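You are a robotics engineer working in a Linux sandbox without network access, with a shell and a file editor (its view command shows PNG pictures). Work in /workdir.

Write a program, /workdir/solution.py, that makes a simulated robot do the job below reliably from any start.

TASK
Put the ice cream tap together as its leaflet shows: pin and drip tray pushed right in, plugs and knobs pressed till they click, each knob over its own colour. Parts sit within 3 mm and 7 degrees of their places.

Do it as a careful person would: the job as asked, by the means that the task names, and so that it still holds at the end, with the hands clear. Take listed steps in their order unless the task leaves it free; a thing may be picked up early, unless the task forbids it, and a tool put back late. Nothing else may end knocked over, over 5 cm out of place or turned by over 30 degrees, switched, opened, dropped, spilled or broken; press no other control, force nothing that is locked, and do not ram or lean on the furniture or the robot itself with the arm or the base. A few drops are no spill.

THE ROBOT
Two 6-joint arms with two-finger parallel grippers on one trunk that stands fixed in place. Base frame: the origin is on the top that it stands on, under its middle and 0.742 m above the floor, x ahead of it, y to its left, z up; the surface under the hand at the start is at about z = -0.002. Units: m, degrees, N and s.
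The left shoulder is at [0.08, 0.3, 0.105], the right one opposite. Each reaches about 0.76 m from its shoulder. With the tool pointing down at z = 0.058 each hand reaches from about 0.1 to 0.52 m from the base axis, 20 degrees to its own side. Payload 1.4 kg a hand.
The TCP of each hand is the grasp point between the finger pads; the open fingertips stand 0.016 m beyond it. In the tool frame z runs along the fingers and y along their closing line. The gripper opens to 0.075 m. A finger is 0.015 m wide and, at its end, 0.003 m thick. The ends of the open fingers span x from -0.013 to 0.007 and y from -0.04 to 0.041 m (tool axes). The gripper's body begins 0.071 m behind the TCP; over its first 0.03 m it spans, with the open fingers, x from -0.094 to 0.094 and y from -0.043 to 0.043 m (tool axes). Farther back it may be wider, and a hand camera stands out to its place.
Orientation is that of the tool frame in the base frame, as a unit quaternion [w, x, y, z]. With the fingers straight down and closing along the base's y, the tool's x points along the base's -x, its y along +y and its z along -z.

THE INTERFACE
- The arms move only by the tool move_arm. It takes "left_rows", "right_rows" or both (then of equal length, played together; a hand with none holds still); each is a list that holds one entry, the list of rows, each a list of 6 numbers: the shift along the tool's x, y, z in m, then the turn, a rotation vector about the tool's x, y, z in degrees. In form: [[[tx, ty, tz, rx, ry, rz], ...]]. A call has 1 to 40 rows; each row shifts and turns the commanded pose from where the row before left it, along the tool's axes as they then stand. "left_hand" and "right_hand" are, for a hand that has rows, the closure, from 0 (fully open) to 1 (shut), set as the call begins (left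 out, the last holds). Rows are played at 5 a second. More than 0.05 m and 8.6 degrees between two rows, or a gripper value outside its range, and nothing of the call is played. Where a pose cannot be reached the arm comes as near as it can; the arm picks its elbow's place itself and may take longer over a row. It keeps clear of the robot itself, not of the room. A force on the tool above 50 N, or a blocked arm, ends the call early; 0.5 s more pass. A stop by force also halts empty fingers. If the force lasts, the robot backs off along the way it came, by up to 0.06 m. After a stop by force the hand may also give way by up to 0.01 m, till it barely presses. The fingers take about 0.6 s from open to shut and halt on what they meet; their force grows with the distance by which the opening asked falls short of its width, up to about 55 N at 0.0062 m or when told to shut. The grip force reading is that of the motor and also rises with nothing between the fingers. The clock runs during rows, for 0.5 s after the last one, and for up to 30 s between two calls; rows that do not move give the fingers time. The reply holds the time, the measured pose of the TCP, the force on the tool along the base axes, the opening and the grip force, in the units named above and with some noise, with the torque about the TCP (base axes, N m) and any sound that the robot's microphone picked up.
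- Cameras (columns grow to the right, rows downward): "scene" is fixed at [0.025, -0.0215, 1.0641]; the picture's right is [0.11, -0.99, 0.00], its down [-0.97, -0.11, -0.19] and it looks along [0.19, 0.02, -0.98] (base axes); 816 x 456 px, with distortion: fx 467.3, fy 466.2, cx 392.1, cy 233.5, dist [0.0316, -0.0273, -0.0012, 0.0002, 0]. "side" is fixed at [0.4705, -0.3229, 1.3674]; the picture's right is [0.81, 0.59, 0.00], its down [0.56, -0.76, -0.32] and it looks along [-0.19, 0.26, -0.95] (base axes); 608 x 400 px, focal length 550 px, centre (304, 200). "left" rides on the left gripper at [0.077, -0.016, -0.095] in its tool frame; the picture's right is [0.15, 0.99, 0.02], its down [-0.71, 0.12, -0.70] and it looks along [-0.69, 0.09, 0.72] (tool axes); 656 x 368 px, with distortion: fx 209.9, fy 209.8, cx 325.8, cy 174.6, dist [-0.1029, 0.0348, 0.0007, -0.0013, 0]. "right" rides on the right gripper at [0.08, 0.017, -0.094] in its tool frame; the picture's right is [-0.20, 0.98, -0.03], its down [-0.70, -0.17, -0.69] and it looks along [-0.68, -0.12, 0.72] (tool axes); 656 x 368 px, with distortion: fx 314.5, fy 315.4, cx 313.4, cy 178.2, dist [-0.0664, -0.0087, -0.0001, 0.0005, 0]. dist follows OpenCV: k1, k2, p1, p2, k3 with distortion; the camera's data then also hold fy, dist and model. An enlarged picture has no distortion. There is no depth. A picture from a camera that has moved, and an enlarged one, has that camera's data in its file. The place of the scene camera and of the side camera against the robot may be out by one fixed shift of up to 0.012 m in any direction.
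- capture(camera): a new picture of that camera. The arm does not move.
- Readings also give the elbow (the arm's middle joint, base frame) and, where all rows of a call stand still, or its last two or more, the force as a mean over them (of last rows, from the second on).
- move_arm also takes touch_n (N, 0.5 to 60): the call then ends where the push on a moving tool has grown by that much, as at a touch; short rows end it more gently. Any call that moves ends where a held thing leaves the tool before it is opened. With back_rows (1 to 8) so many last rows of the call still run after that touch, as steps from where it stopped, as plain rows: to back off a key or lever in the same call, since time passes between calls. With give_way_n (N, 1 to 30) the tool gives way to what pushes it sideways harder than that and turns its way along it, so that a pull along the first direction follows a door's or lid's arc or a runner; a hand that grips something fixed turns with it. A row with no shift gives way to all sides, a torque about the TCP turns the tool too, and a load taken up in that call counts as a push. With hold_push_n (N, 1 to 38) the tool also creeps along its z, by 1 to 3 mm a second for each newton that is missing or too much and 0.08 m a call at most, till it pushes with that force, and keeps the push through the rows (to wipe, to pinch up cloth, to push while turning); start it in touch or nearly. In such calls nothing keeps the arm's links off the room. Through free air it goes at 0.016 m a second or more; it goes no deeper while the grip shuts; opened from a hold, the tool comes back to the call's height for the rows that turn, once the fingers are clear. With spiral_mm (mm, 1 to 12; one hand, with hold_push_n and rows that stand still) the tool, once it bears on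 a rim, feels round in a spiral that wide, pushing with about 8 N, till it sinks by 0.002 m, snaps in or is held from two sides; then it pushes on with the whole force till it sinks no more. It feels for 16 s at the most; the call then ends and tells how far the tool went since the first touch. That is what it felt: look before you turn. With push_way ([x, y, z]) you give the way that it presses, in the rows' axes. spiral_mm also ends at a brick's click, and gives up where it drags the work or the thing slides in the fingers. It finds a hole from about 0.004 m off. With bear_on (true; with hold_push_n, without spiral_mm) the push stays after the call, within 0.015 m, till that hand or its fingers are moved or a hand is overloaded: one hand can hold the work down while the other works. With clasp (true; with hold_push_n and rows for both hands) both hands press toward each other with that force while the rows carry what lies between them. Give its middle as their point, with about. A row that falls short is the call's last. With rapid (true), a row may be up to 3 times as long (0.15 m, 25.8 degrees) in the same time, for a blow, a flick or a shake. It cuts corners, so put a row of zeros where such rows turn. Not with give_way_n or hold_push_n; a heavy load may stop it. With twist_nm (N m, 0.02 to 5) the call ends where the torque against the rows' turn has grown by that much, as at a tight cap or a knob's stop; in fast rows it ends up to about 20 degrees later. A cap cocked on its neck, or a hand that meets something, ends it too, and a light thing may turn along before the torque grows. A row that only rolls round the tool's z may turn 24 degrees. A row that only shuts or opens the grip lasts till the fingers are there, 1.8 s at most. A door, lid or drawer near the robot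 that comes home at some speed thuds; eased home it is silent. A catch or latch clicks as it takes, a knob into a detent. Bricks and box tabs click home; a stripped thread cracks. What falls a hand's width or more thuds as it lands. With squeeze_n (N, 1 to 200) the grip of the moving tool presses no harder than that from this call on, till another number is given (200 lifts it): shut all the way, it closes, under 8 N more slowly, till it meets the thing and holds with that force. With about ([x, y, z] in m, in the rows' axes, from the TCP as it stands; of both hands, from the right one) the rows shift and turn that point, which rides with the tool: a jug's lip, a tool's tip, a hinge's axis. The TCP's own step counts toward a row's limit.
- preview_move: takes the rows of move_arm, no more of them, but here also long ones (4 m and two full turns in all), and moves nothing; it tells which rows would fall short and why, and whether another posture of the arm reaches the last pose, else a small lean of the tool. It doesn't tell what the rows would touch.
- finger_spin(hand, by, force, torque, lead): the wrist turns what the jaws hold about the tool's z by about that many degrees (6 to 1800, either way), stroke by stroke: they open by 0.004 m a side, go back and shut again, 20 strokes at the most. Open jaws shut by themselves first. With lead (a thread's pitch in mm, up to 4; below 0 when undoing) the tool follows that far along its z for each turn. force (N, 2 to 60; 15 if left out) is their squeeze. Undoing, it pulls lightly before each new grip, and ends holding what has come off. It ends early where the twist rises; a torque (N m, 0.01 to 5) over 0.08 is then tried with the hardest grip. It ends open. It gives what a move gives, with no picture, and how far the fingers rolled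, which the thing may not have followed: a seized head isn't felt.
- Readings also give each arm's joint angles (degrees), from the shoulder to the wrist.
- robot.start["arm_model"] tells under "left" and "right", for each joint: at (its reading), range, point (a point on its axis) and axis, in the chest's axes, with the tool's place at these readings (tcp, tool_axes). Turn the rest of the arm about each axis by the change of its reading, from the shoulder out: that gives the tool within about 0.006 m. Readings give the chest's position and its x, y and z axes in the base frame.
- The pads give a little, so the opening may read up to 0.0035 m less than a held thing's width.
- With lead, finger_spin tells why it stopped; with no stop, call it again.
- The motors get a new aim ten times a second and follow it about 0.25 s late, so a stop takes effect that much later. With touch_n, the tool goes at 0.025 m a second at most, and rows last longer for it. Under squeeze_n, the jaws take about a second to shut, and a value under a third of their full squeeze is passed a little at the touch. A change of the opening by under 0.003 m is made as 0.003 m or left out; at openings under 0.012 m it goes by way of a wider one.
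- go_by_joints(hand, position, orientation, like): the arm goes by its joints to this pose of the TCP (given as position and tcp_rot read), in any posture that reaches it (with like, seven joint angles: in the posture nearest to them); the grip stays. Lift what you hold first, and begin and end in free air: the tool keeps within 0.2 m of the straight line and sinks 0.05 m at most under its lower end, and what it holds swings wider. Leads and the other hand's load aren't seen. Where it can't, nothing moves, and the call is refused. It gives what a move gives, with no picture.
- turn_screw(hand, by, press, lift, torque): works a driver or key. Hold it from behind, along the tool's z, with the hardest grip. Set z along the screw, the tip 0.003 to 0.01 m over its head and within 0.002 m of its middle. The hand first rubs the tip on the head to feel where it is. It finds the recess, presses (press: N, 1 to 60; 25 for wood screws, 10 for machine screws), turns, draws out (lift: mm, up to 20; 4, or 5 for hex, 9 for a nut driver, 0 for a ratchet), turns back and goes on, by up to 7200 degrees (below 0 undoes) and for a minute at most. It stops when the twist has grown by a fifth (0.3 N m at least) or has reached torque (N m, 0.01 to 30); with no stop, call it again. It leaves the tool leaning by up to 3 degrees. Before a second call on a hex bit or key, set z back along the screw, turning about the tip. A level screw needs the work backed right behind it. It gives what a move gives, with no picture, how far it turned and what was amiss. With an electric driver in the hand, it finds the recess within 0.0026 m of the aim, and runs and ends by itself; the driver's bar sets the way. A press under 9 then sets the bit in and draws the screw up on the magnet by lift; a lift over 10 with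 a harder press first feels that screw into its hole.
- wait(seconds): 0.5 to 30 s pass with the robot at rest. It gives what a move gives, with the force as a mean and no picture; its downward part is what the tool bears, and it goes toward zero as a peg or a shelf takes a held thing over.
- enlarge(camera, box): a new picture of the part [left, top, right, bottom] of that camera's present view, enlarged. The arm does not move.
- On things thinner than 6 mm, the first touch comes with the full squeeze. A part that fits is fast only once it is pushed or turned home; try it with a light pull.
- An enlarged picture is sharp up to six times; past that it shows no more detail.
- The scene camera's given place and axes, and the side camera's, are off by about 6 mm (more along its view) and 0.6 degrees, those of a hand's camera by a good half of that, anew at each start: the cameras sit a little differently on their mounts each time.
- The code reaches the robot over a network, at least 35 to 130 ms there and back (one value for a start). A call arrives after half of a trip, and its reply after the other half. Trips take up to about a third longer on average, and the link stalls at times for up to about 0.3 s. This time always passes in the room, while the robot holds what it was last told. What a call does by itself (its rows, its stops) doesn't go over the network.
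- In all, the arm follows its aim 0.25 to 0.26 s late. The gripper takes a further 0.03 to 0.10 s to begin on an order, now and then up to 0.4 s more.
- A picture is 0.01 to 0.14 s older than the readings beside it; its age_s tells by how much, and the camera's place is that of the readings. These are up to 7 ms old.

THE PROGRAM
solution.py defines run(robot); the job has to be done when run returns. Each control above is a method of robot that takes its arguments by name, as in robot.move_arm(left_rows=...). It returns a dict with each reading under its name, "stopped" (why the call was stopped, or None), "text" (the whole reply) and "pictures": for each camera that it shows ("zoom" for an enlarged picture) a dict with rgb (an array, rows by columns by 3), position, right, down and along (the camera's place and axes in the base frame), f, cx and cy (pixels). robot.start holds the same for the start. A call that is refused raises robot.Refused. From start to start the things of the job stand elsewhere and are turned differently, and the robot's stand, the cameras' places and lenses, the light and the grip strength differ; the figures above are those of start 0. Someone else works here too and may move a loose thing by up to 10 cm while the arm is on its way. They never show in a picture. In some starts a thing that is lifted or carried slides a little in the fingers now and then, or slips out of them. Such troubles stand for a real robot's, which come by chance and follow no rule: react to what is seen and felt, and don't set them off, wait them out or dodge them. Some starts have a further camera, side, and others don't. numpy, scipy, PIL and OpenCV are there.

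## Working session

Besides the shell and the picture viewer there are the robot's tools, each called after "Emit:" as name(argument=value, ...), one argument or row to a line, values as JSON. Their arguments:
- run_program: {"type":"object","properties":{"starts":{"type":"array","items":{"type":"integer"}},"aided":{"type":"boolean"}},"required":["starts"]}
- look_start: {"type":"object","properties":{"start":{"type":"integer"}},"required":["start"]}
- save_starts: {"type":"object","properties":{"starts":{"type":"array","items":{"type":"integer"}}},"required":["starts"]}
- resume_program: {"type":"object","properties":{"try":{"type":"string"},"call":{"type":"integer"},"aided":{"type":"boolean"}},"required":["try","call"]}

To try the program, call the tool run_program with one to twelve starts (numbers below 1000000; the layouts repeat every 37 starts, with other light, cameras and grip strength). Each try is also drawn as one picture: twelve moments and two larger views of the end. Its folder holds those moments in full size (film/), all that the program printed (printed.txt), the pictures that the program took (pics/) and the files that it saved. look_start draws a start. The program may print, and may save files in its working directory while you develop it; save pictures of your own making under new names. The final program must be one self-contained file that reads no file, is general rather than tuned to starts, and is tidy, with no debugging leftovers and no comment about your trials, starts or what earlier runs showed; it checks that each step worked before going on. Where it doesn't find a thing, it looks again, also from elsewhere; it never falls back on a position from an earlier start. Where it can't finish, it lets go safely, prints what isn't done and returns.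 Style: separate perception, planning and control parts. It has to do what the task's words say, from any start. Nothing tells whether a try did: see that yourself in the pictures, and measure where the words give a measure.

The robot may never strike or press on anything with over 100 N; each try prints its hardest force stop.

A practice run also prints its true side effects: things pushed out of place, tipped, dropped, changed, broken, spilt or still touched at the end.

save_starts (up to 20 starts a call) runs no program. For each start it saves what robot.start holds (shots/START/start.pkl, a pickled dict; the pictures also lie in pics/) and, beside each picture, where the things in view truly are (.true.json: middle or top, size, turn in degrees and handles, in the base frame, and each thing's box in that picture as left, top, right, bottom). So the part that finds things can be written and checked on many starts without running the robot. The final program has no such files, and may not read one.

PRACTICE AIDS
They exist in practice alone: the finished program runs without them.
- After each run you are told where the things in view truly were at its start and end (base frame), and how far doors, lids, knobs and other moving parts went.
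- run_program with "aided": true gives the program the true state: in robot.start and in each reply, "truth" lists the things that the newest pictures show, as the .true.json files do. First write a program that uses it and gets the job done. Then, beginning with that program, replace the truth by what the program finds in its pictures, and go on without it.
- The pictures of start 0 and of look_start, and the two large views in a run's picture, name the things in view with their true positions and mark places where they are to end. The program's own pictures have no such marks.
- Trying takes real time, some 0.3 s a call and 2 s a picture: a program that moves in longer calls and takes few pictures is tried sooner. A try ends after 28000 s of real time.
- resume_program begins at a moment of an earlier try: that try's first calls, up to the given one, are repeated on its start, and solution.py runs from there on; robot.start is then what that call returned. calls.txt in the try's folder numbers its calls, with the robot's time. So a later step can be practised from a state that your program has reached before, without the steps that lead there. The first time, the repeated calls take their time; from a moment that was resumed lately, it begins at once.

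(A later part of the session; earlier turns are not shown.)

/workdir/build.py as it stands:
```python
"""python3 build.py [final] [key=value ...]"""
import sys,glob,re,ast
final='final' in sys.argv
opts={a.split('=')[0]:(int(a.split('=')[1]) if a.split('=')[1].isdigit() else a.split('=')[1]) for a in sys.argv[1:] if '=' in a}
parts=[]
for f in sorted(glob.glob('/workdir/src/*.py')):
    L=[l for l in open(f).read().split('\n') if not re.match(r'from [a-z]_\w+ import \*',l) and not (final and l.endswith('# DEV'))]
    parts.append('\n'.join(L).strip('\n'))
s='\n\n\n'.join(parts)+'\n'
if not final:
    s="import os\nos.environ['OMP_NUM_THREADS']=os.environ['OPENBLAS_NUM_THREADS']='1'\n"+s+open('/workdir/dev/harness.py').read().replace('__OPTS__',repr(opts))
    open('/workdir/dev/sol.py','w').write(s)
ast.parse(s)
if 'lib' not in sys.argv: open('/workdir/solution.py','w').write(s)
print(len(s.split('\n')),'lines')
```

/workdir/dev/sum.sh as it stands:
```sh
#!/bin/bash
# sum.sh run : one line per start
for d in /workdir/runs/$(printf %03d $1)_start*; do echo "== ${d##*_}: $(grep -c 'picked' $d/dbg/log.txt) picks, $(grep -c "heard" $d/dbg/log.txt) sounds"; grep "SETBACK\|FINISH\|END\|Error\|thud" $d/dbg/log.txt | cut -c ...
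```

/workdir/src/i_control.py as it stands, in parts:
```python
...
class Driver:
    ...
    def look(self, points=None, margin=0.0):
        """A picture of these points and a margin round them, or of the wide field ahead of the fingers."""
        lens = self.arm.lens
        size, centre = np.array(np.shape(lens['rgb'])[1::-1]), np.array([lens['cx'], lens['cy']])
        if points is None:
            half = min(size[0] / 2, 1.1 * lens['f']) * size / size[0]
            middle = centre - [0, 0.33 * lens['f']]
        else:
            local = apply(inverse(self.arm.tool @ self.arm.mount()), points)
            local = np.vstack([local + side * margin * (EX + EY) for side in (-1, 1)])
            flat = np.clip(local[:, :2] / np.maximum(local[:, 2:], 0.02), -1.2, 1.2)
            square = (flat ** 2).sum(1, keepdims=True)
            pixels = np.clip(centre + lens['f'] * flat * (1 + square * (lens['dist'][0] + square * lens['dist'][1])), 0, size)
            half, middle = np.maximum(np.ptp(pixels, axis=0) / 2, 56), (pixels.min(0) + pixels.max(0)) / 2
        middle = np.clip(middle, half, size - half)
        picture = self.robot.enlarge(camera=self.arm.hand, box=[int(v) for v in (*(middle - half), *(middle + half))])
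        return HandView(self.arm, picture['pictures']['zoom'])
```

```bash
cd /workdir; dev/sum.sh 19
```

```text
== start1: 0 picks, 0 sounds
TypeError: HandView.__init__() missing 1 required positional argument: 'other'
[6 14s] END real 8 cpu 1 pics 1
== start2: 0 picks, 0 sounds
TypeError: HandView.__init__() missing 1 required positional argument: 'other'
[6 14s] END real 8 cpu 0 pics 1
== start3: 0 picks, 0 sounds
TypeError: HandView.__init__() missing 1 required positional argument: 'other'
[6 13s] END real 9 cpu 0 pics 1
== start5: 0 picks, 0 sounds
TypeError: HandView.__init__() missing 1 required positional argument: 'other'
[6 13s] END real 8 cpu 1 pics 1
== start7: 0 picks, 0 sounds
TypeError: HandView.__init__() missing 1 required positional argument: 'other'
[6 14s] END real 7 cpu 0 pics 1
== start9: 0 picks, 0 sounds
TypeError: HandView.__init__() missing 1 required positional argument: 'other'
[6 13s] END real 9 cpu 0 pics 1
```

```bash
cd /workdir && cat > dev/lint.py <<'E'
import ast,sys,builtins,symtable,collections
src=open('/workdir/solution.py').read();tree=ast.parse(src)
top=symtable.symtable(src,'s','exec');G={s.get_name() for s in top.get_symbols() if s.is_assigned() or s.is_imported() or s.is_namespace()}|set(dir(builtins))
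def walk(t):
    for s in t.get_symbols():
        if s.is_global() and s.is_referenced() and s.get_name() not in G: print('undefined',s.get_name(),'in',t.get_name())
    for c in t.get_children(): walk(c)
walk(top)
F=collections.defaultdict(list);M=collections.defaultdict(list)
for n in tree.body:
    if isinstance(n,ast.FunctionDef): F[n.name].append((n.args,0))
    if isinstance(n,ast.ClassDef):
        for m in n.body:
            if isinstance(m,ast.FunctionDef):
                st=any(getattr(d,'id','')=='staticmethod' for d in m.decorator_list)
                (F[n.name] if m.name=='__init__' else M[m.name]).append((m.args,0 if st else 1))
def ok(c,a,skip):
    names=[x.arg for x in a.args][skip:];need=names[:len(names)-len(a.defaults)];kw=[k.arg for k in c.keywords]
    if any(isinstance(x,ast.Starred) for x in c.args) or None in kw: return True
    return (a.vararg or len(c.args)<=len(names)) and (a.kwarg or all(k in names[len(c.args):] for k in kw)) and all(k in kw for k in need[len(c.args):])
used=collections.Counter();stored=set()
for c in ast.walk(tree):
    if isinstance(c,ast.Name) and isinstance(c.ctx,ast.Load): used[c.id]+=1
    if isinstance(c,ast.Name) and isinstance(c.ctx,ast.Store): stored.add(c.id)
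    if isinstance(c,ast.Attribute):
        if isinstance(c.ctx,ast.Load): used[c.attr]+=1
        else: stored.add(c.attr)
    if isinstance(c,ast.Call):
        o=F.get(c.func.id) if isinstance(c.func,ast.Name) else M.get(c.func.attr) if isinstance(c.func,ast.Attribute) and 'np.' not in ast.unparse(c.func) else None
        if o and not any(ok(c,*x) for x in o): print('arity',c.lineno,ast.unparse(c)[:90])
for c in ast.walk(tree):
    if isinstance(c,ast.Attribute) and ast.unparse(c.value).split('.')[-1] in ('self','world','driver','arm','seat','part','kind','space','view','transfer','calibration') and c.attr not in stored and c.attr not in M: print('attr',c.lineno,ast.unparse(c))
if 'final' in sys.argv: print('unused',[k for k in list(F)+list(M)+list(stored) if not used[k]]);print('long',[i+1 for i,l in enumerate(src.split('\n')) if len(l)>125])
E
python3 dev/lint.py; echo "if 'lib' not in sys.argv: exec(open('/workdir/dev/lint.py').read())" >> build.py
sed -i "s/return HandView(self.arm, picture\['pictures'\]\['zoom'\])/return HandView(self.arm, picture['pictures']['zoom'], self.world.other(self.arm))/" src/i_control.py; python3 build.py
```

```text
arity 2117 HandView(self.arm, picture['pictures']['zoom'])
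2736 lines
```

Emit:
run_program(
  starts=[1,2,3,5,7,9],
)

```text
start 1: the program ran to its end; ended at 650 s after 266 calls; force stops 0; side effects: none; picture: runs/020_start1/film.png
truly, at the start (base frame, m): draw valve middle [0.181, 0.241, 0.036], turned -163.0 degrees; draw lever middle [0.319, 0.325, 0.025], turned 22.0 degrees; draw valve middle [0.547, 0.313, 0.036], turned -54.0 degrees; draw lever middle [0.401, -0.09, 0.025], turned -33.0 degrees; draw valve middle [0.162, 0.124, 0.036], turned -24.0 degrees; draw lever middle [0.347, -0.235, 0.025], turned -171.0 degrees; pivot pin middle [0.399, -0.146, -0.001], turned -161.0 degrees; drip tray middle [0.216, 0.014, 0.002], turned -81.0 degrees; lever knob middle [0.389, 0.274, 0.005], turned -154.0 degrees; lever knob middle [0.369, 0.21, 0.009], turned 121.0 degrees; lever knob middle [0.45, 0.237, 0.005], turned 28.0 degrees; bleed plug middle [0.24, 0.357, 0.003], turned 159.0 degrees; bleed plug middle [0.24, 0.286, 0.003], turned -87.0 degrees; thumb nut middle [0.336, -0.343, 0.093], turned -107.0 degrees; sump filter middle [0.432, 0.382, 0.021], turned 118.0 degrees; worn roller middle [0.314, -0.377, 0.049], turned 73.0 degrees
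truly, at the end (base frame, m): draw valve middle [0.181, 0.241, 0.036], turned -163.0 degrees; draw lever middle [0.319, 0.325, 0.025], turned 22.0 degrees; draw valve middle [0.547, 0.313, 0.036], turned -54.0 degrees; draw lever middle [0.401, -0.09, 0.025], turned -33.0 degrees; draw valve middle [0.162, 0.124, 0.036], turned -24.0 degrees; draw lever middle [0.347, -0.235, 0.025], turned -171.0 degrees; pivot pin middle [0.399, -0.146, -0.001], turned -161.0 degrees; drip tray middle [0.216, 0.014, 0.002], turned -81.0 degrees; lever knob middle [0.389, 0.274, 0.005], turned -154.0 degrees; lever knob middle [0.369, 0.21, 0.009], turned 121.0 degrees; lever knob middle [0.45, 0.237, 0.005], turned 28.0 degrees; bleed plug middle [0.24, 0.357, 0.003], turned 159.0 degrees; bleed plug middle [0.24, 0.286, 0.003], turned -87.0 degrees; thumb nut middle [0.302, -0.455, 0.093], turned -107.0 degrees; thumb nut middle [0.336, -0.343, 0.093], turned -107.0 degrees; pump cover middle [0.319, -0.399, 0.067], turned -107.0 degrees
truly, parts that move: pizza box left lid wing turns from 90 (shut) to 0 (open) degrees: 0 at the start, 0 to 0 on the way, 0 at the end; pizza box left back ear turns from 90 (shut) to 0 (open) degrees: 0 at the start, 0 to 0 on the way, 0 at the end; pizza box lid turns from 90 (shut) to 0 (open) degrees: 0 at the start, 0 to 0 on the way, 0 at the end; pizza box left side turns from 90 (shut) to 0 (open) degrees: 0 at the start, 0 to 0 on the way, 0 at the end
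Setback: a part is not in sight
Setback: the tap is not in sight
Setback: the tap is not in sight
Not done: valve, valve, valve, plug, plug, lever, lever, lever, pin, vanilla knob, berry knob, cocoa knob, drip tray

start 2: the program ran to its end; ended at 1632 s after 938 calls; force stops 0; side effects: none; picture: runs/020_start2/film.png
truly, at the start (base frame, m): draw valve middle [0.161, 0.088, 0.033], turned 163.0 degrees; draw lever middle [0.366, -0.194, 0.023], turned -79.0 degrees; draw valve middle [0.425, -0.192, 0.033], turned 36.0 degrees; draw lever middle [0.13, -0.167, 0.023], turned 35.0 degrees; draw valve middle [0.399, 0.167, 0.033], turned 121.0 degrees; draw lever middle [0.471, 0.059, 0.023], turned -56.0 degrees; pivot pin middle [0.365, -0.243, -0.003], turned -179.0 degrees; drip tray middle [0.146, -0.024, 0.001], turned 177.0 degrees; lever knob middle [0.195, 0.165, 0.003], turned -149.0 degrees; lever knob middle [0.369, 0.206, 0.003], turned -123.0 degrees; lever knob middle [0.342, 0.148, 0.003], turned 159.0 degrees; bleed plug middle [0.155, 0.244, 0.001], turned 155.0 degrees; bleed plug middle [0.237, 0.256, 0.001], turned 37.0 degrees; sump filter middle [0.399, 0.311, 0.021], turned 89.0 degrees; spindle nut middle [0.332, 0.284, 0.0], turned 62.0 degrees; rinse jet middle [0.415, 0.411, 0.0], turned 146.0 degrees
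truly, at the end (base frame, m): draw valve middle [0.371, -0.038, 0.095], turned 91.0 degrees; draw lever middle [0.347, -0.093, 0.136], turned -88.0 degrees; draw valve middle [0.372, -0.093, 0.095], turned 24.0 degrees; draw lever middle [0.345, -0.038, 0.136], turned -89.0 degrees; draw valve middle [0.371, 0.017, 0.095], turned -172.0 degrees; draw lever middle [0.326, 0.015, 0.136], turned -86.0 degrees; pivot pin middle [0.365, -0.243, -0.003], turned -179.0 degrees; drip tray middle [0.146, -0.024, 0.001], turned 177.0 degrees; lever knob middle [0.195, 0.165, 0.003], turned -149.0 degrees; lever knob middle [0.369, 0.206, 0.003], turned -123.0 degrees; lever knob middle [0.342, 0.148, 0.003], turned 159.0 degrees; bleed plug middle [0.412, -0.092, 0.102], turned -166.0 degrees; bleed plug middle [0.41, 0.017, 0.102], turned 73.0 degrees; thumb nut middle [0.218, -0.424, 0.09], turned -54.0 degrees; pump cover middle [0.251, -0.471, 0.065], turned -54.0 degrees; thumb nut middle [0.285, -0.518, 0.09], turned -54.0 degrees
Setback: the lever is not seen in the fingers
Setback: a part is not in sight
Setback: a lever has shifted
Setback: the right arm was stopped: it found no way there; nothing moved
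Not done: lever, pin, vanilla knob, berry knob, cocoa knob, drip tray

start 3: the program ran to its end; ended at 1628 s after 1124 calls; force stops 0; side effects: none; picture: runs/020_start3/film.png
truly, at the start (base frame, m): draw valve middle [0.18, -0.22, 0.038], turned 115.0 degrees; draw lever middle [0.314, 0.131, 0.027], turned 6.0 degrees; draw valve middle [0.277, -0.379, 0.038], turned 42.0 degrees; draw lever middle [0.15, 0.18, 0.027], turned 158.0 degrees; draw valve middle [0.323, 0.231, 0.038], turned 118.0 degrees; draw lever middle [0.421, -0.222, 0.027], turned 83.0 degrees; pivot pin middle [0.359, -0.286, 0.002], turned 160.0 degrees; drip tray middle [0.169, -0.023, 0.005], turned 81.0 degrees; lever knob middle [0.44, 0.054, 0.012], turned 56.0 degrees; lever knob middle [0.509, 0.111, 0.008], turned 129.0 degrees; lever knob middle [0.358, 0.123, 0.008], turned -44.0 degrees; bleed plug middle [0.542, 0.154, 0.005], turned 120.0 degrees; bleed plug middle [0.399, 0.21, 0.005], turned 81.0 degrees; spindle nut middle [0.4, 0.287, 0.005], turned 134.0 degrees; rinse jet middle [0.396, 0.337, 0.004], turned 116.0 degrees; sump filter middle [0.483, 0.267, 0.023], turned 59.0 degrees
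truly, at the end (base frame, m): draw valve middle [0.399, -0.083, 0.101], turned 102.0 degrees; draw lever middle [0.363, -0.131, 0.142], turned -101.0 degrees; draw valve middle [0.389, -0.137, 0.101], turned 56.0 degrees; draw lever middle [0.384, -0.024, 0.142], turned -101.0 degrees; draw valve middle [0.409, -0.028, 0.101], turned 162.0 degrees; draw lever middle [0.374, -0.077, 0.142], turned -101.0 degrees; pivot pin middle [0.364, -0.091, 0.119], turned -101.0 degrees; drip tray middle [0.357, -0.075, 0.013], turned 79.0 degrees; lever knob middle [0.377, -0.022, 0.183], turned 97.0 degrees; lever knob middle [0.366, -0.076, 0.183], turned 143.0 degrees; lever knob middle [0.356, -0.13, 0.183], turned -15.0 degrees; bleed plug middle [0.428, -0.144, 0.107], turned -80.0 degrees; bleed plug middle [0.449, -0.036, 0.107], turned 81.0 degrees; thumb nut middle [0.203, -0.43, 0.102], turned -116.0 degrees; pump cover middle [0.175, -0.485, 0.074], turned -116.0 degrees; roller retainer middle [0.181, -0.488, 0.075], turned -116.0 degrees
Setback: the cocoa knob is not where it was
Setback: the left arm cannot reach there
The tap is put together.

start 5: the program ran to its end; ended at 1814 s after 1213 calls; force stops 0; side effects: none; picture: runs/020_start5/film.png
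truly, at the start (base frame, m): draw valve middle [0.268, 0.063, 0.039], turned -87.0 degrees; draw lever middle [0.177, 0.086, 0.029], turned -148.0 degrees; draw valve middle [0.418, -0.158, 0.039], turned -15.0 degrees; draw lever middle [0.46, 0.198, 0.029], turned -114.0 degrees; draw valve middle [0.511, 0.0, 0.039], turned -75.0 degrees; draw lever middle [0.367, 0.129, 0.029], turned -28.0 degrees; pivot pin middle [0.419, -0.242, 0.004], turned -162.0 degrees; drip tray middle [0.271, -0.089, 0.008], turned -78.0 degrees; lever knob middle [0.28, 0.118, 0.01], turned -168.0 degrees; lever knob middle [0.31, 0.156, 0.01], turned -49.0 degrees; lever knob middle [0.454, 0.14, 0.01], turned -131.0 degrees; bleed plug middle [0.243, 0.157, 0.008], turned -11.0 degrees; bleed plug middle [0.389, 0.248, 0.008], turned -32.0 degrees; sump filter middle [0.365, 0.316, 0.024], turned 131.0 degrees; thumb nut middle [0.391, -0.424, 0.101], turned -74.0 degrees; pump roller middle [0.339, -0.316, 0.01], turned 97.0 degrees
truly, at the end (base frame, m): draw valve middle [0.437, -0.067, 0.098], turned -107.0 degrees; draw lever middle [0.406, -0.018, 0.137], turned -84.0 degrees; draw valve middle [0.432, -0.015, 0.098], turned -96.0 degrees; draw lever middle [0.402, 0.034, 0.137], turned -84.0 degrees; draw valve middle [0.426, 0.036, 0.098], turned 18.0 degrees; draw lever middle [0.412, -0.071, 0.137], turned -84.0 degrees; pivot pin middle [0.401, -0.032, 0.115], turned -84.0 degrees; drip tray middle [0.392, -0.019, 0.015], turned -84.0 degrees; lever knob middle [0.395, 0.033, 0.176], turned 81.0 degrees; lever knob middle [0.4, -0.019, 0.176], turned 171.0 degrees; lever knob middle [0.406, -0.071, 0.176], turned 163.0 degrees; bleed plug middle [0.475, -0.063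, 0.104], turned -174.0 degrees; bleed plug middle [0.464, 0.041, 0.104], turned 76.0 degrees; thumb nut middle [0.391, -0.424, 0.101], turned -74.0 degrees; pump cover middle [0.408, -0.482, 0.075], turned -74.0 degrees; roller retainer middle [0.413, -0.48, 0.076], turned -74.0 degrees
Setback: the tap is not where it was
Setback: the pin cannot be seated as it is held
Setback: no free way for the right arm
The tap is put together.

start 7: the program ran to its end; ended at 2654 s after 1561 calls; force stops 0; side effects: none; picture: runs/020_start7/film.png
truly, at the start (base frame, m): draw valve middle [0.129, -0.004, 0.043], turned -144.0 degrees; draw lever middle [0.2, 0.015, 0.031], turned 111.0 degrees; draw valve middle [0.15, -0.068, 0.043], turned -97.0 degrees; draw lever middle [0.381, -0.384, 0.031], turned -70.0 degrees; draw valve middle [0.131, -0.148, 0.043], turned -176.0 degrees; draw lever middle [0.324, 0.089, 0.031], turned -40.0 degrees; pivot pin middle [0.439, -0.314, 0.004], turned -174.0 degrees; drip tray middle [0.253, -0.128, 0.008], turned -80.0 degrees; lever knob middle [0.453, 0.119, 0.01], turned -30.0 degrees; lever knob middle [0.431, 0.072, 0.01], turned -103.0 degrees; lever knob middle [0.355, 0.026, 0.01], turned -89.0 degrees; bleed plug middle [0.27, 0.103, 0.008], turned 82.0 degrees; bleed plug middle [0.403, 0.197, 0.008], turned -25.0 degrees; sump filter middle [0.438, 0.25, 0.025], turned 61.0 degrees; rinse jet middle [0.359, 0.333, 0.006], turned 102.0 degrees; rinse jet middle [0.316, 0.293, 0.006], turned 62.0 degrees
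truly, at the end (base frame, m): draw valve middle [0.423, -0.114, 0.11], turned 177.0 degrees; draw lever middle [0.407, -0.177, 0.154], turned -79.0 degrees; draw valve middle [0.411, -0.056, 0.11], turned 22.0 degrees; draw lever middle [0.396, -0.119, 0.154], turned -79.0 degrees; draw valve middle [0.434, -0.172, 0.11], turned 164.0 degrees; draw lever middle [0.105, -0.11, 0.031], turned -109.0 degrees; pivot pin middle [0.439, -0.314, 0.004], turned -174.0 degrees; drip tray middle [0.256, -0.128, 0.008], turned -82.0 degrees; lever knob middle [0.453, 0.119, 0.01], turned -30.0 degrees; lever knob middle [0.431, 0.072, 0.01], turned -103.0 degrees; lever knob middle [0.355, 0.026, 0.01], turned -89.0 degrees; bleed plug middle [0.454, -0.047, 0.117], turned 100.0 degrees; bleed plug middle [0.477, -0.164, 0.117], turned -172.0 degrees; thumb nut middle [0.332, -0.498, 0.098], turned -46.0 degrees; rinse arm middle [0.307, 0.372, 0.008], turned -170.0 degrees; pump cover middle [0.373, -0.541, 0.072], turned -46.0 degrees
Setback: the right arm was stopped: stopped in row 3 (right hand): the held thing left the tool; the commanded pose is now the measured one
Setback: the left arm did not get where it was sent
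Setback: the fingers meet something over the lever
Setback: the lever does not go in
Setback: the lever does not go in
Setback: the lever does not go in
Setback: the lever does not go in
Not done: lever, pin, vanilla knob, berry knob, cocoa knob, drip tray

start 9: the program ran to its end; ended at 1690 s after 1147 calls; force stops 0; side effects: none; picture: runs/020_start9/film.png
truly, at the start (base frame, m): draw valve middle [0.193, 0.127, 0.039], turned -1.0 degrees; draw lever middle [0.26, -0.187, 0.028], turned 61.0 degrees; draw valve middle [0.477, 0.285, 0.039], turned -156.0 degrees; draw lever middle [0.516, -0.073, 0.028], turned -33.0 degrees; draw valve middle [0.295, 0.226, 0.039], turned 172.0 degrees; draw lever middle [0.259, 0.027, 0.028], turned 64.0 degrees; pivot pin middle [0.396, -0.213, 0.003], turned -178.0 degrees; drip tray middle [0.139, -0.038, 0.006], turned 71.0 degrees; lever knob middle [0.252, 0.191, 0.009], turned -40.0 degrees; lever knob middle [0.266, 0.102, 0.013], turned 125.0 degrees; lever knob middle [0.389, 0.202, 0.009], turned 47.0 degrees; bleed plug middle [0.231, 0.294, 0.007], turned 102.0 degrees; bleed plug middle [0.378, 0.154, 0.007], turned 165.0 degrees; thumb nut middle [0.317, -0.366, 0.097], turned -86.0 degrees; sump filter middle [0.4, 0.384, 0.026], turned 91.0 degrees; pump roller middle [0.344, -0.423, 0.053], turned 94.0 degrees
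truly, at the end (base frame, m): draw valve middle [0.405, -0.051, 0.102], turned -72.0 degrees; draw lever middle [0.377, 0.004, 0.143], turned -88.0 degrees; draw valve middle [0.403, 0.005, 0.102], turned -152.0 degrees; draw lever middle [0.375, 0.059, 0.143], turned -88.0 degrees; draw valve middle [0.4, 0.06, 0.102], turned 169.0 degrees; draw lever middle [0.379, -0.051, 0.143], turned -88.0 degrees; pivot pin middle [0.37, -0.012, 0.12], turned -88.0 degrees; drip tray middle [0.361, 0.002, 0.014], turned 92.0 degrees; lever knob middle [0.368, 0.059, 0.184], turned 167.0 degrees; lever knob middle [0.37, 0.004, 0.184], turned 97.0 degrees; lever knob middle [0.372, -0.052, 0.184], turned -167.0 degrees; bleed plug middle [0.445, -0.049, 0.108], turned -180.0 degrees; bleed plug middle [0.441, 0.061, 0.108], turned 112.0 degrees; thumb nut middle [0.317, -0.366, 0.097], turned -86.0 degrees; thumb nut middle [0.326, -0.483, 0.097], turned -86.0 degrees; pump cover middle [0.321, -0.425, 0.071], turned -86.0 degrees
Setback: the tap is not where it was
The tap is put together.
```

```bash
cd /workdir; dev/sum.sh 20
```

```text
== start1: 0 picks, 0 sounds
[170 444s] SETBACK a part is not in sight
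[218 549s] SETBACK the tap is not in sight
[264 648s] SETBACK the tap is not in sight
[266 650s] FINISH ['valve', 'valve', 'valve', 'plug', 'plug', 'lever', 'lever', 'lever', 'pin', 'vanilla knob', 'berry knob', 'cocoa knob', 'drip tray']
[266 650s] END real 594 cpu 153 pics 120
== start2: 10 picks, 2 sounds
[506 779s] SETBACK the lever is not seen in the fingers
[663 1081s] SETBACK a part is not in sight
[873 1467s] SETBACK a lever has shifted
[932 1617s] SETBACK the right arm was stopped: it found no way there; nothing moved
[937 1632s] FINISH ['lever', 'pin', 'vanilla knob', 'berry knob', 'cocoa knob', 'drip tray']
[937 1632s] END real 1611 cpu 239 pics 263
== start3: 17 picks, 5 sounds
[664 934s] SETBACK the cocoa knob is not where it was
[733 1074s] SETBACK the left arm cannot reach there
[1124 1628s] FINISH []
[1124 1628s] END real 1613 cpu 150 pics 252
== start5: 18 picks, 5 sounds
[462 683s] SETBACK the tap is not where it was
[655 999s] SETBACK the pin cannot be seated as it is held
[999 1477s] SETBACK no free way for the right arm
[1213 1814s] FINISH []
[1213 1814s] END real 1778 cpu 227 pics 298
== start7: 17 picks, 2 sounds
[66 162s] SETBACK the right arm was stopped: stopped in row 3 (right hand): the held thing left the tool; the commanded pose is now the measured one
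[258 519s] SETBACK the left arm did not get where it was sent
[704 1241s] SETBACK the fingers meet something over the lever
[886 1564s] SETBACK the lever does not go in
[1136 1950s] SETBACK the lever does not go in
[1331 2277s] SETBACK the lever does not go in
[1541 2623s] SETBACK the lever does not go in
[1561 2654s] FINISH ['lever', 'pin', 'vanilla knob', 'berry knob', 'cocoa knob', 'drip tray']
[1561 2654s] END real 2634 cpu 326 pics 392
== start9: 16 picks, 5 sounds
[765 1106s] SETBACK the tap is not where it was
[1147 1690s] FINISH []
[1147 1690s] END real 1809 cpu 174 pics 260
```

```bash
cd /workdir && wc src/*.py && cat dev/lg.sh dev/sum.sh && ls runs | tail -8
```

```text
   213   1032   7873 src/a_geometry.py
   178   1181   8880 src/b_shapes.py
   124   1095   7447 src/c_models.py
   278   1893  15649 src/d_fit.py
   226   1354  11247 src/e_calibration.py
   263   1760  14843 src/f_table.py
   271   1649  14339 src/g_world.py
   403   3110  23716 src/h_planning.py
   160   1116   8886 src/i_control.py
   487   2771  25236 src/j_job.py
  2603  16961 138116 total
#!/bin/bash
# lg.sh run start [from] [to]
awk -v a=${3:-0} -v b=${4:-99999} '{n=substr($1,2)+0; if(substr($1,1,1)!="[" || (n>=a && n<=b)) print}' /workdir/runs/$(printf %03d $1)_start$2/dbg/log.txt | grep -v "${SKIP:-  feed\|  tap \|travel\|CHECKP\|\] cal}" | sed 's/  */ /g; s/\[ /[/g; s/array//g; s/np.float64//g' | cut -c1-${W:-170}
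#!/bin/bash
# sum.sh run : one line per start
for d in /workdir/runs/$(printf %03d $1)_start*; do echo "== ${d##*_}: $(grep -c 'picked' $d/dbg/log.txt) picks, $(grep -c "heard" $d/dbg/log.txt) sounds"; grep "SETBACK\|FINISH\|END\|Error\|thud" $d/dbg/log.txt | cut -c1-170; done
019_start7
019_start9
020_start1
020_start2
020_start3
020_start5
020_start7
020_start9
```

```bash
cd /workdir && cat src/j_job.py
```

```text
from i_control import *

# ======================================================================================
# Control: both arms at the job
# ======================================================================================

# Postures of the left arm that sweep the table, but for the first joint, and that joint's angles.
SWEEPS = (((-20, 14, 84, 20, 90), (12, -15, -42, -69)), ((8, -14, 84, -20, -90), (-50, -25, 0, 25, 50)))
SETBACKS, SETBACKS_IN_A_ROW = 16, 3


def box_around(points, margin):
    return np.concatenate([point + corners([-margin] * 3, [margin] * 3) for point in np.reshape(points, (-1, 3))])


class Job:
    def __init__(self, robot):
        self.world = World(robot.start)
        self.drivers = {arm: Driver(robot, self.world, arm) for arm in self.world.arms}
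        self.steps, self.surveys, self.failures, self.attempt = [], 0, 0, None

    # Getting about

    def space_for(self, arm, postures=()):
        other = self.world.other(arm)
        return Space(self.world).beside(other, [other.q, *postures], load_of(other, self.world.scale))

    def travel(self, arm, goal, width=None, ahead=(), make_way=True):
        """Takes an arm to a posture. The other arm makes way for that and for the postures ahead."""
        driver, load = self.drivers[arm], load_of(arm, self.world.scale)
        space, breadth = self.space_for(arm), arm.width if width is None else width
        route = space.route(arm, arm.q, goal, breadth, load)
        if route is None or space.from_other_arm(arm, np.vstack([*route, *ahead]), load).min() < 0.005:
            return make_way and self.park(self.world.other(arm)) and self.travel(arm, goal, width, ahead, False)
        up, across, down = route
        if len(up):
            driver.follow(up + driver.band.mean(0))
        driver.renew_aim()
        driver.follow(across + driver.band.mean(0), width)
        if np.abs(across[-1] - arm.q).max() > 6 * DEG:
            driver.aim, driver.aim_known = arm.read, False
            raise Setback('the %s arm did not get where it was sent' % arm.hand)
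        if len(down):
            driver.follow(down + driver.lag)
        log('travel', arm.hand, [len(leg) for leg in route], (goal / DEG).round(), 'lack', ((goal - arm.q) / DEG).round(1))  # DEV
        return True

    def park(self, arm):
        return norm(arm.q - PARK * arm.mirror) < 3 * DEG or self.travel(arm, PARK * arm.mirror, make_way=False)

    def park_both(self):
        for arm in self.world.arms + self.world.arms[:1]:
            self.park(arm)

    def reach(self, arm, tools, width=None):
        """Takes an arm to the first of some tool poses, with room for the others."""
        postures = arm.joints_for(np.array(tools))[0]
        self.attempt = arm, postures[0]
        if not self.travel(arm, postures[0], width, postures[1:]):
            raise Setback('no free way for the %s arm' % arm.hand)
        return postures

    def face(self, arm, points, dislike, without=None, postures=None):
        """Takes an arm's camera to where it sees these points, clear of the other arm's postures.
        Gives the line of sight, or None."""
        world = self.world
        space = Space(world) if postures is None else self.space_for(arm, postures)
        blockers = world.blockers(without) + (world.overview.blockers[1:] if world.overview else [])
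        for posture in plan_looks(space, arm, points, blockers, dislike):
            if self.travel(arm, posture, make_way=postures is None):
                return unit(points.mean(0) - (arm.tool @ arm.mount())[:3, 3])
        return None

    # Looking the bench over

    def survey(self):
        """Finds the tap, the loose parts and what else stands about. Each time it looks from new places."""
        world, views = self.world, []
        turn = (0, 9, -9, 5, -5)[self.surveys % 5]
        for arm in world.arms:
            for rest, firsts in SWEEPS:
                for first in firsts:
                    if self.travel(arm, np.array([first + turn, *rest]) * DEG * arm.mirror, WIDE_OPEN):
                        views.append(self.drivers[arm].look())
            self.park(arm)
        if not self.surveys:
            world.learn_cameras(views)
        self.surveys += 1
        first_time = world.overview is None
        if (first_time or world.track_tap(views, 6 * MM) < 3) and not world.find_tap(views):
            raise Setback('the tap is not in sight')
        close = [view for arm in world.arms for view in self.circle_tap(arm, 3 if first_time else 1)]
        if first_time:
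            world.find_tap(close)
        if not world.track_tap(views * first_time + close, 6 * MM):
            raise Setback('the tap is not in sight')
        log('cal', world.calibration.state[:5], *[(arm.errors / Arm.SPREAD).round(1) for arm in world.arms])  # DEV
        if not world.flavours and not world.read_labels(views + close):
            raise Setback('the labels cannot be read')
        dump('survey', (world, views + close))  # DEV
        self.steps = self.steps or leaflet_steps(world.flavours)
        self.check_seats([seat for seat in self.unlocked_seats() if seat.part])
        world.take_stock(views + close)
        log('stock', [(part.kind.name[:5], round(part.support, 2)) for part in world.parts])  # DEV
        self.clear_doubts()
        self.check_seats([seat for seat in self.unlocked_seats() if not (first_time or seat.part) and world.missing(seat.kind)])
        show_map(world)  # DEV

    def circle_tap(self, arm, count):
        """Views of what is behind the tap, of its front, and of its top."""
        top = [(x, y, TOP + 2) for x in (-10, 50) for y in (-75, 75)]
        behind = [(x, y, 25) for x in (85, 115) for y in (-100, -35, 35, 100)] + [(20, y, 25) for y in (-125, 125)]
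        front = [(FRONT - 3, y, TOP - 25) for y in ROWS]
        sights, views = [], []
        for points, dip in ((behind + top, 70), (front + top, 35), (top, 50))[:count]:
            sight = self.face(arm, self.world.on_tap(points), unlike(sights, dip * DEG))
            if sight is not None:
                sights.append(sight)
                views.append(self.drivers[arm].look())
        self.park(arm)
        return views

    def inspect(self, kind, place, expected=None):
        """Looks closely, from two sides, for a part at a place."""
        world, sights, views = self.world, [], []
        points = apply(expected.frame, kind.cover * world.scale * MM) if expected else box_around(place + 0.02 * EZ, 0.015)
        for arm in sorted(world.arms, key=lambda arm: norm(arm.kinematics.base - place)):
            while len(views) < 2:
                sight = self.face(arm, points, unlike(sights, 48 * DEG), expected)
                if sight is None:
                    break
                sights.append(sight)
                views.append(self.drivers[arm].look(points, 0.022 if expected else min(kind.radius, 100) * MM))
        return world.recognise(kind, views, place, 0.02, expected) if views else None

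    def clear_doubts(self):
        """Inspects the parts that the wide views leave unsure, and the leads for those still missing."""
        world = self.world
        for part in [part for kind in STOCK for part in world.loose(kind) if part.support < 0.5]:
            seen = self.inspect(part.kind, part.middle(world.scale), part)
            world.parts = [other for other in world.parts if other is not part] + [seen] * bool(seen)
            world.draw_map()
        for kind in STOCK:
            leads = world.overview.leads(kind, world.explained(8 * MM)) if world.missing(kind) else []
            leads = [place for place in leads if min(norm(place - arm.kinematics.base) for arm in world.arms) < 0.65]
            for place in sorted(leads[:8], key=lambda place: norm(place - world.calibration.tap[:3, 3]))[:4]:
                seen = self.inspect(kind, place) if world.missing(kind) else None
                if seen and not world.explained(0)[cell_of(seen.middle(world.scale))]:
                    world.parts.append(seen)
                    world.draw_map()

    # Taking parts up and putting them down

    def pick(self, transfer):
        """Takes a part off the table. Gives False where it lies otherwise than the plan had it."""
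        world, part, arm = self.world, transfer.part, transfer.arm
        driver, kind, planned = self.drivers[arm], part.kind, part.frame @ transfer.grasp
        points, width = apply(part.frame, kind.cover * world.scale * MM), transfer.width + 2 * transfer.margin
        peek = plan_peek(Space(world), arm, backed_off(planned, HOVER), points, width)
        self.reach(arm, [peek, backed_off(planned, HOVER), planned], width)
        seen = world.recognise(kind, [driver.look(points, 0.02)], part.middle(world.scale), 0.015, part)
        if seen is None:
            raise Setback('the %s is not where it was' % kind.name)
        part.frame, part.rest = seen.frame, seen.rest
        tool = min(part.frame @ kind.turns @ transfer.grasp, key=lambda option: norm(option - planned))
        if norm((tool - planned)[:3, 3]) > 8 * MM or norm(twist_between(planned, tool)[3:]) > 14 * DEG \
                or arm.joints_for(tool)[1] < 0:
            return False
        driver.glide(backed_off(tool, HOVER), 0.06)
        driver.settle(backed_off(tool, HOVER), 3 * MM)
        way = unit((tool - backed_off(tool, HOVER))[:3, 3])
        if driver.feed(backed_off(tool, HOVER), way, HOVER * np.array([0.3, 0.6, 0.85, 1])) < HOVER - 5 * MM:
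            raise Setback('the fingers meet something over the %s' % kind.name)
        miss = driver.settle(tool, 1.3 * MM, tries=3)
        driver.grip(0.0)
        log('picked', kind.name, 'miss %.1f width %.1f' % (miss / MM, arm.width / MM))  # DEV
        if not -5 * MM < arm.width - transfer.width < 3.5 * MM:
            driver.grip(max(width, arm.width + 8 * MM))
            raise Setback('the fingers missed the %s' % kind.name)
        in_hand = inverse(arm.tool) @ part.frame
        grip = inverse(part.frame) @ tool @ PINCH
        part.in_hand, arm.held = shift(-EY * (in_hand @ grip)[1, 3]) @ in_hand, part
        driver.glide(backed_off(tool, HOVER), 0.025)
        self.check_grip(arm)
        if world.watch_held([driver.look(part.skin(world.scale), 0.012)], 0.3) < SEEN:
            raise Setback('the %s is not seen in the fingers' % kind.name)
        return True

    def has_lost(self, arm):
        return arm.width < min(arm.held.kind.width / 4, 3) * MM

    def check_grip(self, arm):
        if self.has_lost(arm):
            raise Setback('the %s has slipped out of the fingers' % arm.held.kind.name)

    def let_go(self, arm, margin):
        driver, part = self.drivers[arm], arm.held
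        driver.relax()
        part.in_hand, arm.held = None, None
        driver.grip(arm.width + (2 * margin + 1.5) * MM)
        driver.glide(backed_off(arm.tool, 0.02), 0.008)

    def put_down(self, arm, frames):
        """Puts the held part on the table, in whichever of these poses is easiest."""
        world, driver, part = self.world, self.drivers[arm], arm.held
        tool = plan_put_down(world, arm, np.array(frames))
        if tool is None:
            raise Setback('the %s cannot be put down as it is held' % part.kind.name)
        self.reach(arm, [backed_off(tool, HOVER), tool])
        self.check_grip(arm)
        frame = tool @ part.in_hand
        world.watch_held([driver.look(part.skin(world.scale), 0.012)], 0.3)
        above = shift(8 * MM * EZ) @ frame @ inverse(part.in_hand)
        driver.glide(above, 0.018)
        driver.settle(above, 1.5 * MM)
        driver.feed(above, -EZ, np.array([3, 6, 8, 9]) * MM, 6)
        self.let_go(arm, 10)

    # Seating

    def post_witness(self, arm, postures, points, part):
        """Brings the other arm's camera to where it sees these points from another side. Gives the arms
        that can look."""
        other = self.world.other(arm)
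        own_sight = unit(points.mean(0) - (arm.tool_at(postures[-1]) @ arm.mount())[:3, 3])
        return [arm] + [other] * (self.face(other, points, unlike([own_sight], 30 * DEG), part, postures) is not None)

    def views_of(self, lookers, points):
        """Views of some points and of the nearest part of the tap's top; the calibration learns from them."""
        middle = apply(inverse(self.world.calibration.tap), points.mean(0)) / MM
        points = np.vstack([points, self.world.on_tap(np.clip(middle, (HINGE_X, -70, TOP), (PLUG_X, 70, TOP)))])
        views = [self.drivers[arm].look(points, 0.04) for arm in lookers]
        self.world.calibration.loosen_tap(0.15 * MM)
        stand = [Node(self.world.calibration.tap, shapes=STAND, scale=self.world.scale, traced=middle[2] < TOP / 2)]
        if not self.world.track_tap(views, blockers=stand):
            raise Setback('the tap is not where it was')
        return views

    def insert(self, arm, seat):
        """Takes the held part into its seat as far as the fingers can, and lets go."""
        world, driver, part = self.world, self.drivers[arm], arm.held
        size = world.scale * MM
        costs = seat_costs(world, Space(world), arm, seat, part.kind.turns @ inverse(part.in_hand))
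        if np.isinf(costs.min()):
            raise Setback('the %s cannot be seated as it is held' % part.kind.name)
        part.in_hand = part.in_hand @ inverse(part.kind.turns[costs.argmin()])

        def tool_at(short):
            lift = seat.lift * MM + 6 * MM * (short > seat.entry + 8 and not seat.way[2])
            return shift(EZ * lift) @ world.seat_frame(seat, short) @ inverse(part.in_hand)

        def shown():
            return np.vstack([part.skin(world.scale), mouth])

        def observe(slack):
            self.check_grip(arm)
            support = world.watch_held(self.views_of(lookers, shown()), slack)
            log('offset', np.array(world.offset(seat, part)) / [1, 1, DEG])  # DEV
            return support

        def line_up(short):
            for _ in range(4):
                driver.glide(tool_at(short), 0.007)
                miss = driver.settle(tool_at(short), 0.8 * MM, apply(part.in_hand, seat.lead * size), world.way(seat))
                log('settled %.1f' % (miss / MM))  # DEV
                if observe(0.3) < SEEN:
                    raise Setback('the %s is not seen in the fingers' % part.kind.name)
                if world.offset(seat, part)[1] < max(1.5, 1.7 * seat.lift):
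                    return

        def back_out():
            depth = seat.entry + 8 - world.offset(seat, part)[0]
            driver.glide(shift(-world.way(seat) * max(depth, 1) * size) @ arm.tool, 0.006, False)

        def leave():
            part.seat, seat.part, seat.clicked = seat, part, driver.clicks > 0
            self.let_go(arm, 6)

        postures = self.reach(arm, [tool_at(short) for short in (seat.entry + STANDOFF, seat.release, seat.entry)])
        mouth = apply(world.seat_frame(seat, seat.entry + 2), seat.lead * size)
        near = part.kind.cover[np.linalg.norm(part.kind.cover - seat.lead, axis=1) < 45]
        points = np.vstack([apply(world.seat_frame(seat, seat.entry + 3), near * size), [mouth] * 5])
        lookers = self.post_witness(arm, postures, points, part)
        observe(1.0)
        start = seat.entry + 4
        length = start - seat.release + 0.5
        marks = [mark for mark in (2, 4, 6, 8.5, 11.5, 15, *range(19, 200, 5)) if mark < length - 1] + [length] * 2
        try:
            for _ in range(4):
                line_up(start)
                driver.clicks = 0
                driver.feed(tool_at(start), world.way(seat), np.array(marks) * size,
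                            sideways=seat.sideways @ world.calibration.tap[:3, :3].T)
                driver.relax()
                observe(0.3)
                short, beside, turned = world.offset(seat, part)
                if short < seat.caught and beside < 6 and turned < 12 * DEG:
                    break
                back_out()
                observe(0.6)
            else:
                raise Setback('the %s does not go in' % part.kind.name)
        except Setback:
            with contextlib.suppress(Setback):
                back_out()
            if world.offset(seat, part)[0] < seat.entry - 2:
                leave()
            raise
        leave()
        self.judge(seat, self.views_of(lookers, shown()))

    def judge(self, seat, views):
        """Notes whether the part in a seat is home. Tells whether it was seen."""
        seen = self.world.watch_seated(seat, views)
        if seen:
            short, beside, turned = self.world.offset(seat, seat.part)
            near = short < (2.5 if seat.clicked or seat.done else 1.5) and beside < 4 and turned < 7 * DEG
            seat.done = near and (seat.clicked or not seat.clicks)
        return seen

    def check_seats(self, seats):
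        """Looks which of these seats hold a part, and whether it is home."""
        world, lookers, sights = self.world, [], []
        covers = [apply(world.seat_frame(seat), seat.kind.cover * world.scale * MM) for seat in seats]
        for arm in world.arms if seats else []:
            sight = self.face(arm, np.vstack(covers), unlike(sights, 40 * DEG), postures=[] if lookers else None)
            if sight is not None:
                lookers, sights = lookers + [arm], sights + [sight]
        for seat, cover in zip(seats, covers):
            views = self.views_of(lookers, cover)
            done = seat.done  # DEV
            world.parts = [part for part in world.parts if part is not seat.part]
            seat.part = seat.part or Part(seat.kind, world.seat_frame(seat, min(seat.entry, 60)))
            if self.judge(seat, views):
                seat.part.seat = seat
                world.parts.append(seat.part)
            else:
                seat.part, seat.done = None, False
            log('checked', seat.kind.name, done, seat.done, bool(seat.part))  # DEV

    def push_home(self, seat):
        """Pushes a part with shut fingers till it is home, and has clicked where it should."""
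        world, part = self.world, seat.part
        size, way = world.scale * MM, world.way(seat)

        def tail():
            return apply(part.frame, seat.tail * size)

        planned, short = tail(), max(world.offset(seat, part)[0], 0)
        arm, touch, width = plan_push(world, part, planned, way, short * size)
        if arm is None:
            raise Setback('there is no room to push the %s' % part.kind.name)
        driver = self.drivers[arm]
        postures = self.reach(arm, [shift(way * ahead) @ touch for ahead in (-0.015, short * size + 0.035, -0.015)], width)
        lookers = self.post_witness(arm, postures, box_around(planned + way * (short * size + 0.005), 0.008), part)
        for force in (30, 38, 42, 0) if seat.clicks else (12, 25, 40, 0) if way[2] else (6, 9, 9, 0):
            if not self.judge(seat, self.views_of(lookers, part.skin(world.scale))):
                raise Setback('the %s is not seen in its seat' % part.kind.name)
            short = world.offset(seat, part)[0]
            if seat.done:
                return
            if not force:
                raise Setback('the %s does not go home' % part.kind.name)
            start = shift(tail() - planned - way * 0.005) @ touch
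            driver.glide(start, 0.006)
            driver.settle(start, 1.0 * MM, way=way)
            free, driver.clicks = arm.force, 0
            driver.feed(start, way, np.arange(3, short + 12, 3) * MM, 4)
            for push in np.linspace(0, force, math.ceil(force / 6) + 1)[1:]:
                if driver.clicks:
                    break
                reached = (arm.tool - start)[:3, 3] @ way
                driver.bear(arm.joints_for(shift(way * reached) @ start)[0] + driver.band.mean(0), way * push)
                log('  press', push, arm.force - free, ((arm.tool - start)[:3, 3] / MM).round(1), (twist_between(start, arm.tool)[3:] / DEG).round(1))  # DEV
            seat.clicked |= driver.clicks > 0 or (force > 40 and short < 1.2)
            driver.relax()
            driver.glide(shift(-way * 0.016) @ arm.tool, 0.009)

    def fill(self, seats):
        """Fills one of these seats, the one farthest from where its parts lie."""
        world = self.world
        lying = [part.frame[:3, 3] for seat in seats for part in world.loose(seat.kind)]
        seats = sorted(seats, key=lambda seat: -sum(norm(world.on_tap(seat.place) - place) for place in lying))
        seats = [seat for seat in seats if world.loose(seat.kind)]
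        if not seats:
            raise Setback('a part is not in sight')
        seats = [seat for seat in seats if seat.kind is seats[0].kind]
        for attempt in range(7):
            transfers = plan_transfers(world, seats, 2.5 + 0.5 * attempt)
            if not transfers:
                break
            transfer = min(transfers, key=lambda option: seats.index(option.seat))
            log('transfer', transfer.part.kind.name, transfer.seat.place, transfer.arm.hand, round(transfer.cost, 1), 'lean', round(math.atan2(-transfer.grasp[2, 0], -transfer.grasp[2, 2]) / DEG), transfer.stopover and (len(transfer.stopover), transfer.stopover[0][:3, 3], transfer.width, transfer.margin))  # DEV
            if not self.pick(transfer):
                continue
            if transfer.stopover is None:
                return self.insert(transfer.arm, transfer.seat)
            self.put_down(transfer.arm, transfer.stopover)
        raise Setback('the %s cannot be brought to its seat' % seats[0].kind.name)

    # The whole job

    def begin(self):
        for arm, driver in self.drivers.items():
            raised = pose(tool_axes(0, 15 * DEG), arm.read[:3, 3] + [-0.085, 0, 0.07])
            driver.send([blend(arm.read, raised, share) for share in (0.2, 0.5, 0.8, 1)])
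            driver.follow([PARK * arm.mirror])

    def clear_hands(self):
        """Puts down what the hands still hold, and parks them."""
        world = self.world
        for arm, driver in self.drivers.items():
            driver.relax()
            if arm.held and self.has_lost(arm):
                world.parts.remove(arm.held)
                arm.held = None
            if arm.held:
                self.put_down(arm, [frame for frame, _ in stopovers(world, Space(world), arm.held.kind)])
        self.park_both()

    def unlocked_seats(self):
        """The seats of the step in hand, and those of the levers while no pin holds them."""
        for before, step in zip([[]] + self.steps, self.steps):
            if not all(seat.done for seat in step):
                return [seat for seat in before * (step[0].kind is PIN) + step if not (seat.clicks and seat.done)]
        return []

    def assemble(self):
        for step in self.steps:
            while not all(seat.done for seat in step):
                checkpoint(self)  # DEV
                count, waiting = sum(seat.done for seat in step), [seat for seat in step if seat.part and not seat.done]
                if waiting:
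                    self.push_home(waiting[0])
                else:
                    self.fill([seat for seat in step if not seat.part])
                if step[0].kind is LEVER and all(seat.done for seat in step):
                    self.check_seats(step)
                    if not all(seat.done for seat in step):
                        raise Setback('a lever has shifted')
                if sum(seat.done for seat in step) > count:
                    self.failures, self.world.mishaps = 0, []

    def note_setback(self, setback):
        log('SETBACK', setback)  # DEV
        print('Setback:', setback)
        self.world.mishaps += [self.attempt] * bool(self.attempt)
        self.failures, self.attempt = self.failures + 1, None

    def finish(self):
        """Leaves the hands empty and clear, and tells what is not done."""
        for _ in range(4):
            try:
                self.clear_hands()
                break
            except Setback as setback:
                self.note_setback(setback)
        for arm, driver in self.drivers.items():
            with contextlib.suppress(Setback):
                if arm.held:
                    height = arm.held.skin(self.world.scale)[:, 2].min() - self.world.table
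                    driver.feed(arm.tool, -EZ, np.arange(0, max(height, 0) + 5 * MM, 4 * MM), 6)
                    self.let_go(arm, 10)
                    self.park(arm)
        undone = [seat.kind.name for step in self.steps for seat in step if not seat.done] if self.steps else ['all steps']
        log('FINISH', undone)  # DEV
        print('Not done: ' + ', '.join(undone) if undone else 'The tap is put together.')

    def work(self):
        for count in range(SETBACKS):
            try:
                if count or self.surveys:
                    self.clear_hands()
                else:
                    self.begin()
                self.survey()
                self.assemble()
                break
            except Setback as setback:
                self.note_setback(setback)
            if self.failures >= SETBACKS_IN_A_ROW:
                break
        self.finish()


def run(robot):
    Job(robot).work()
```

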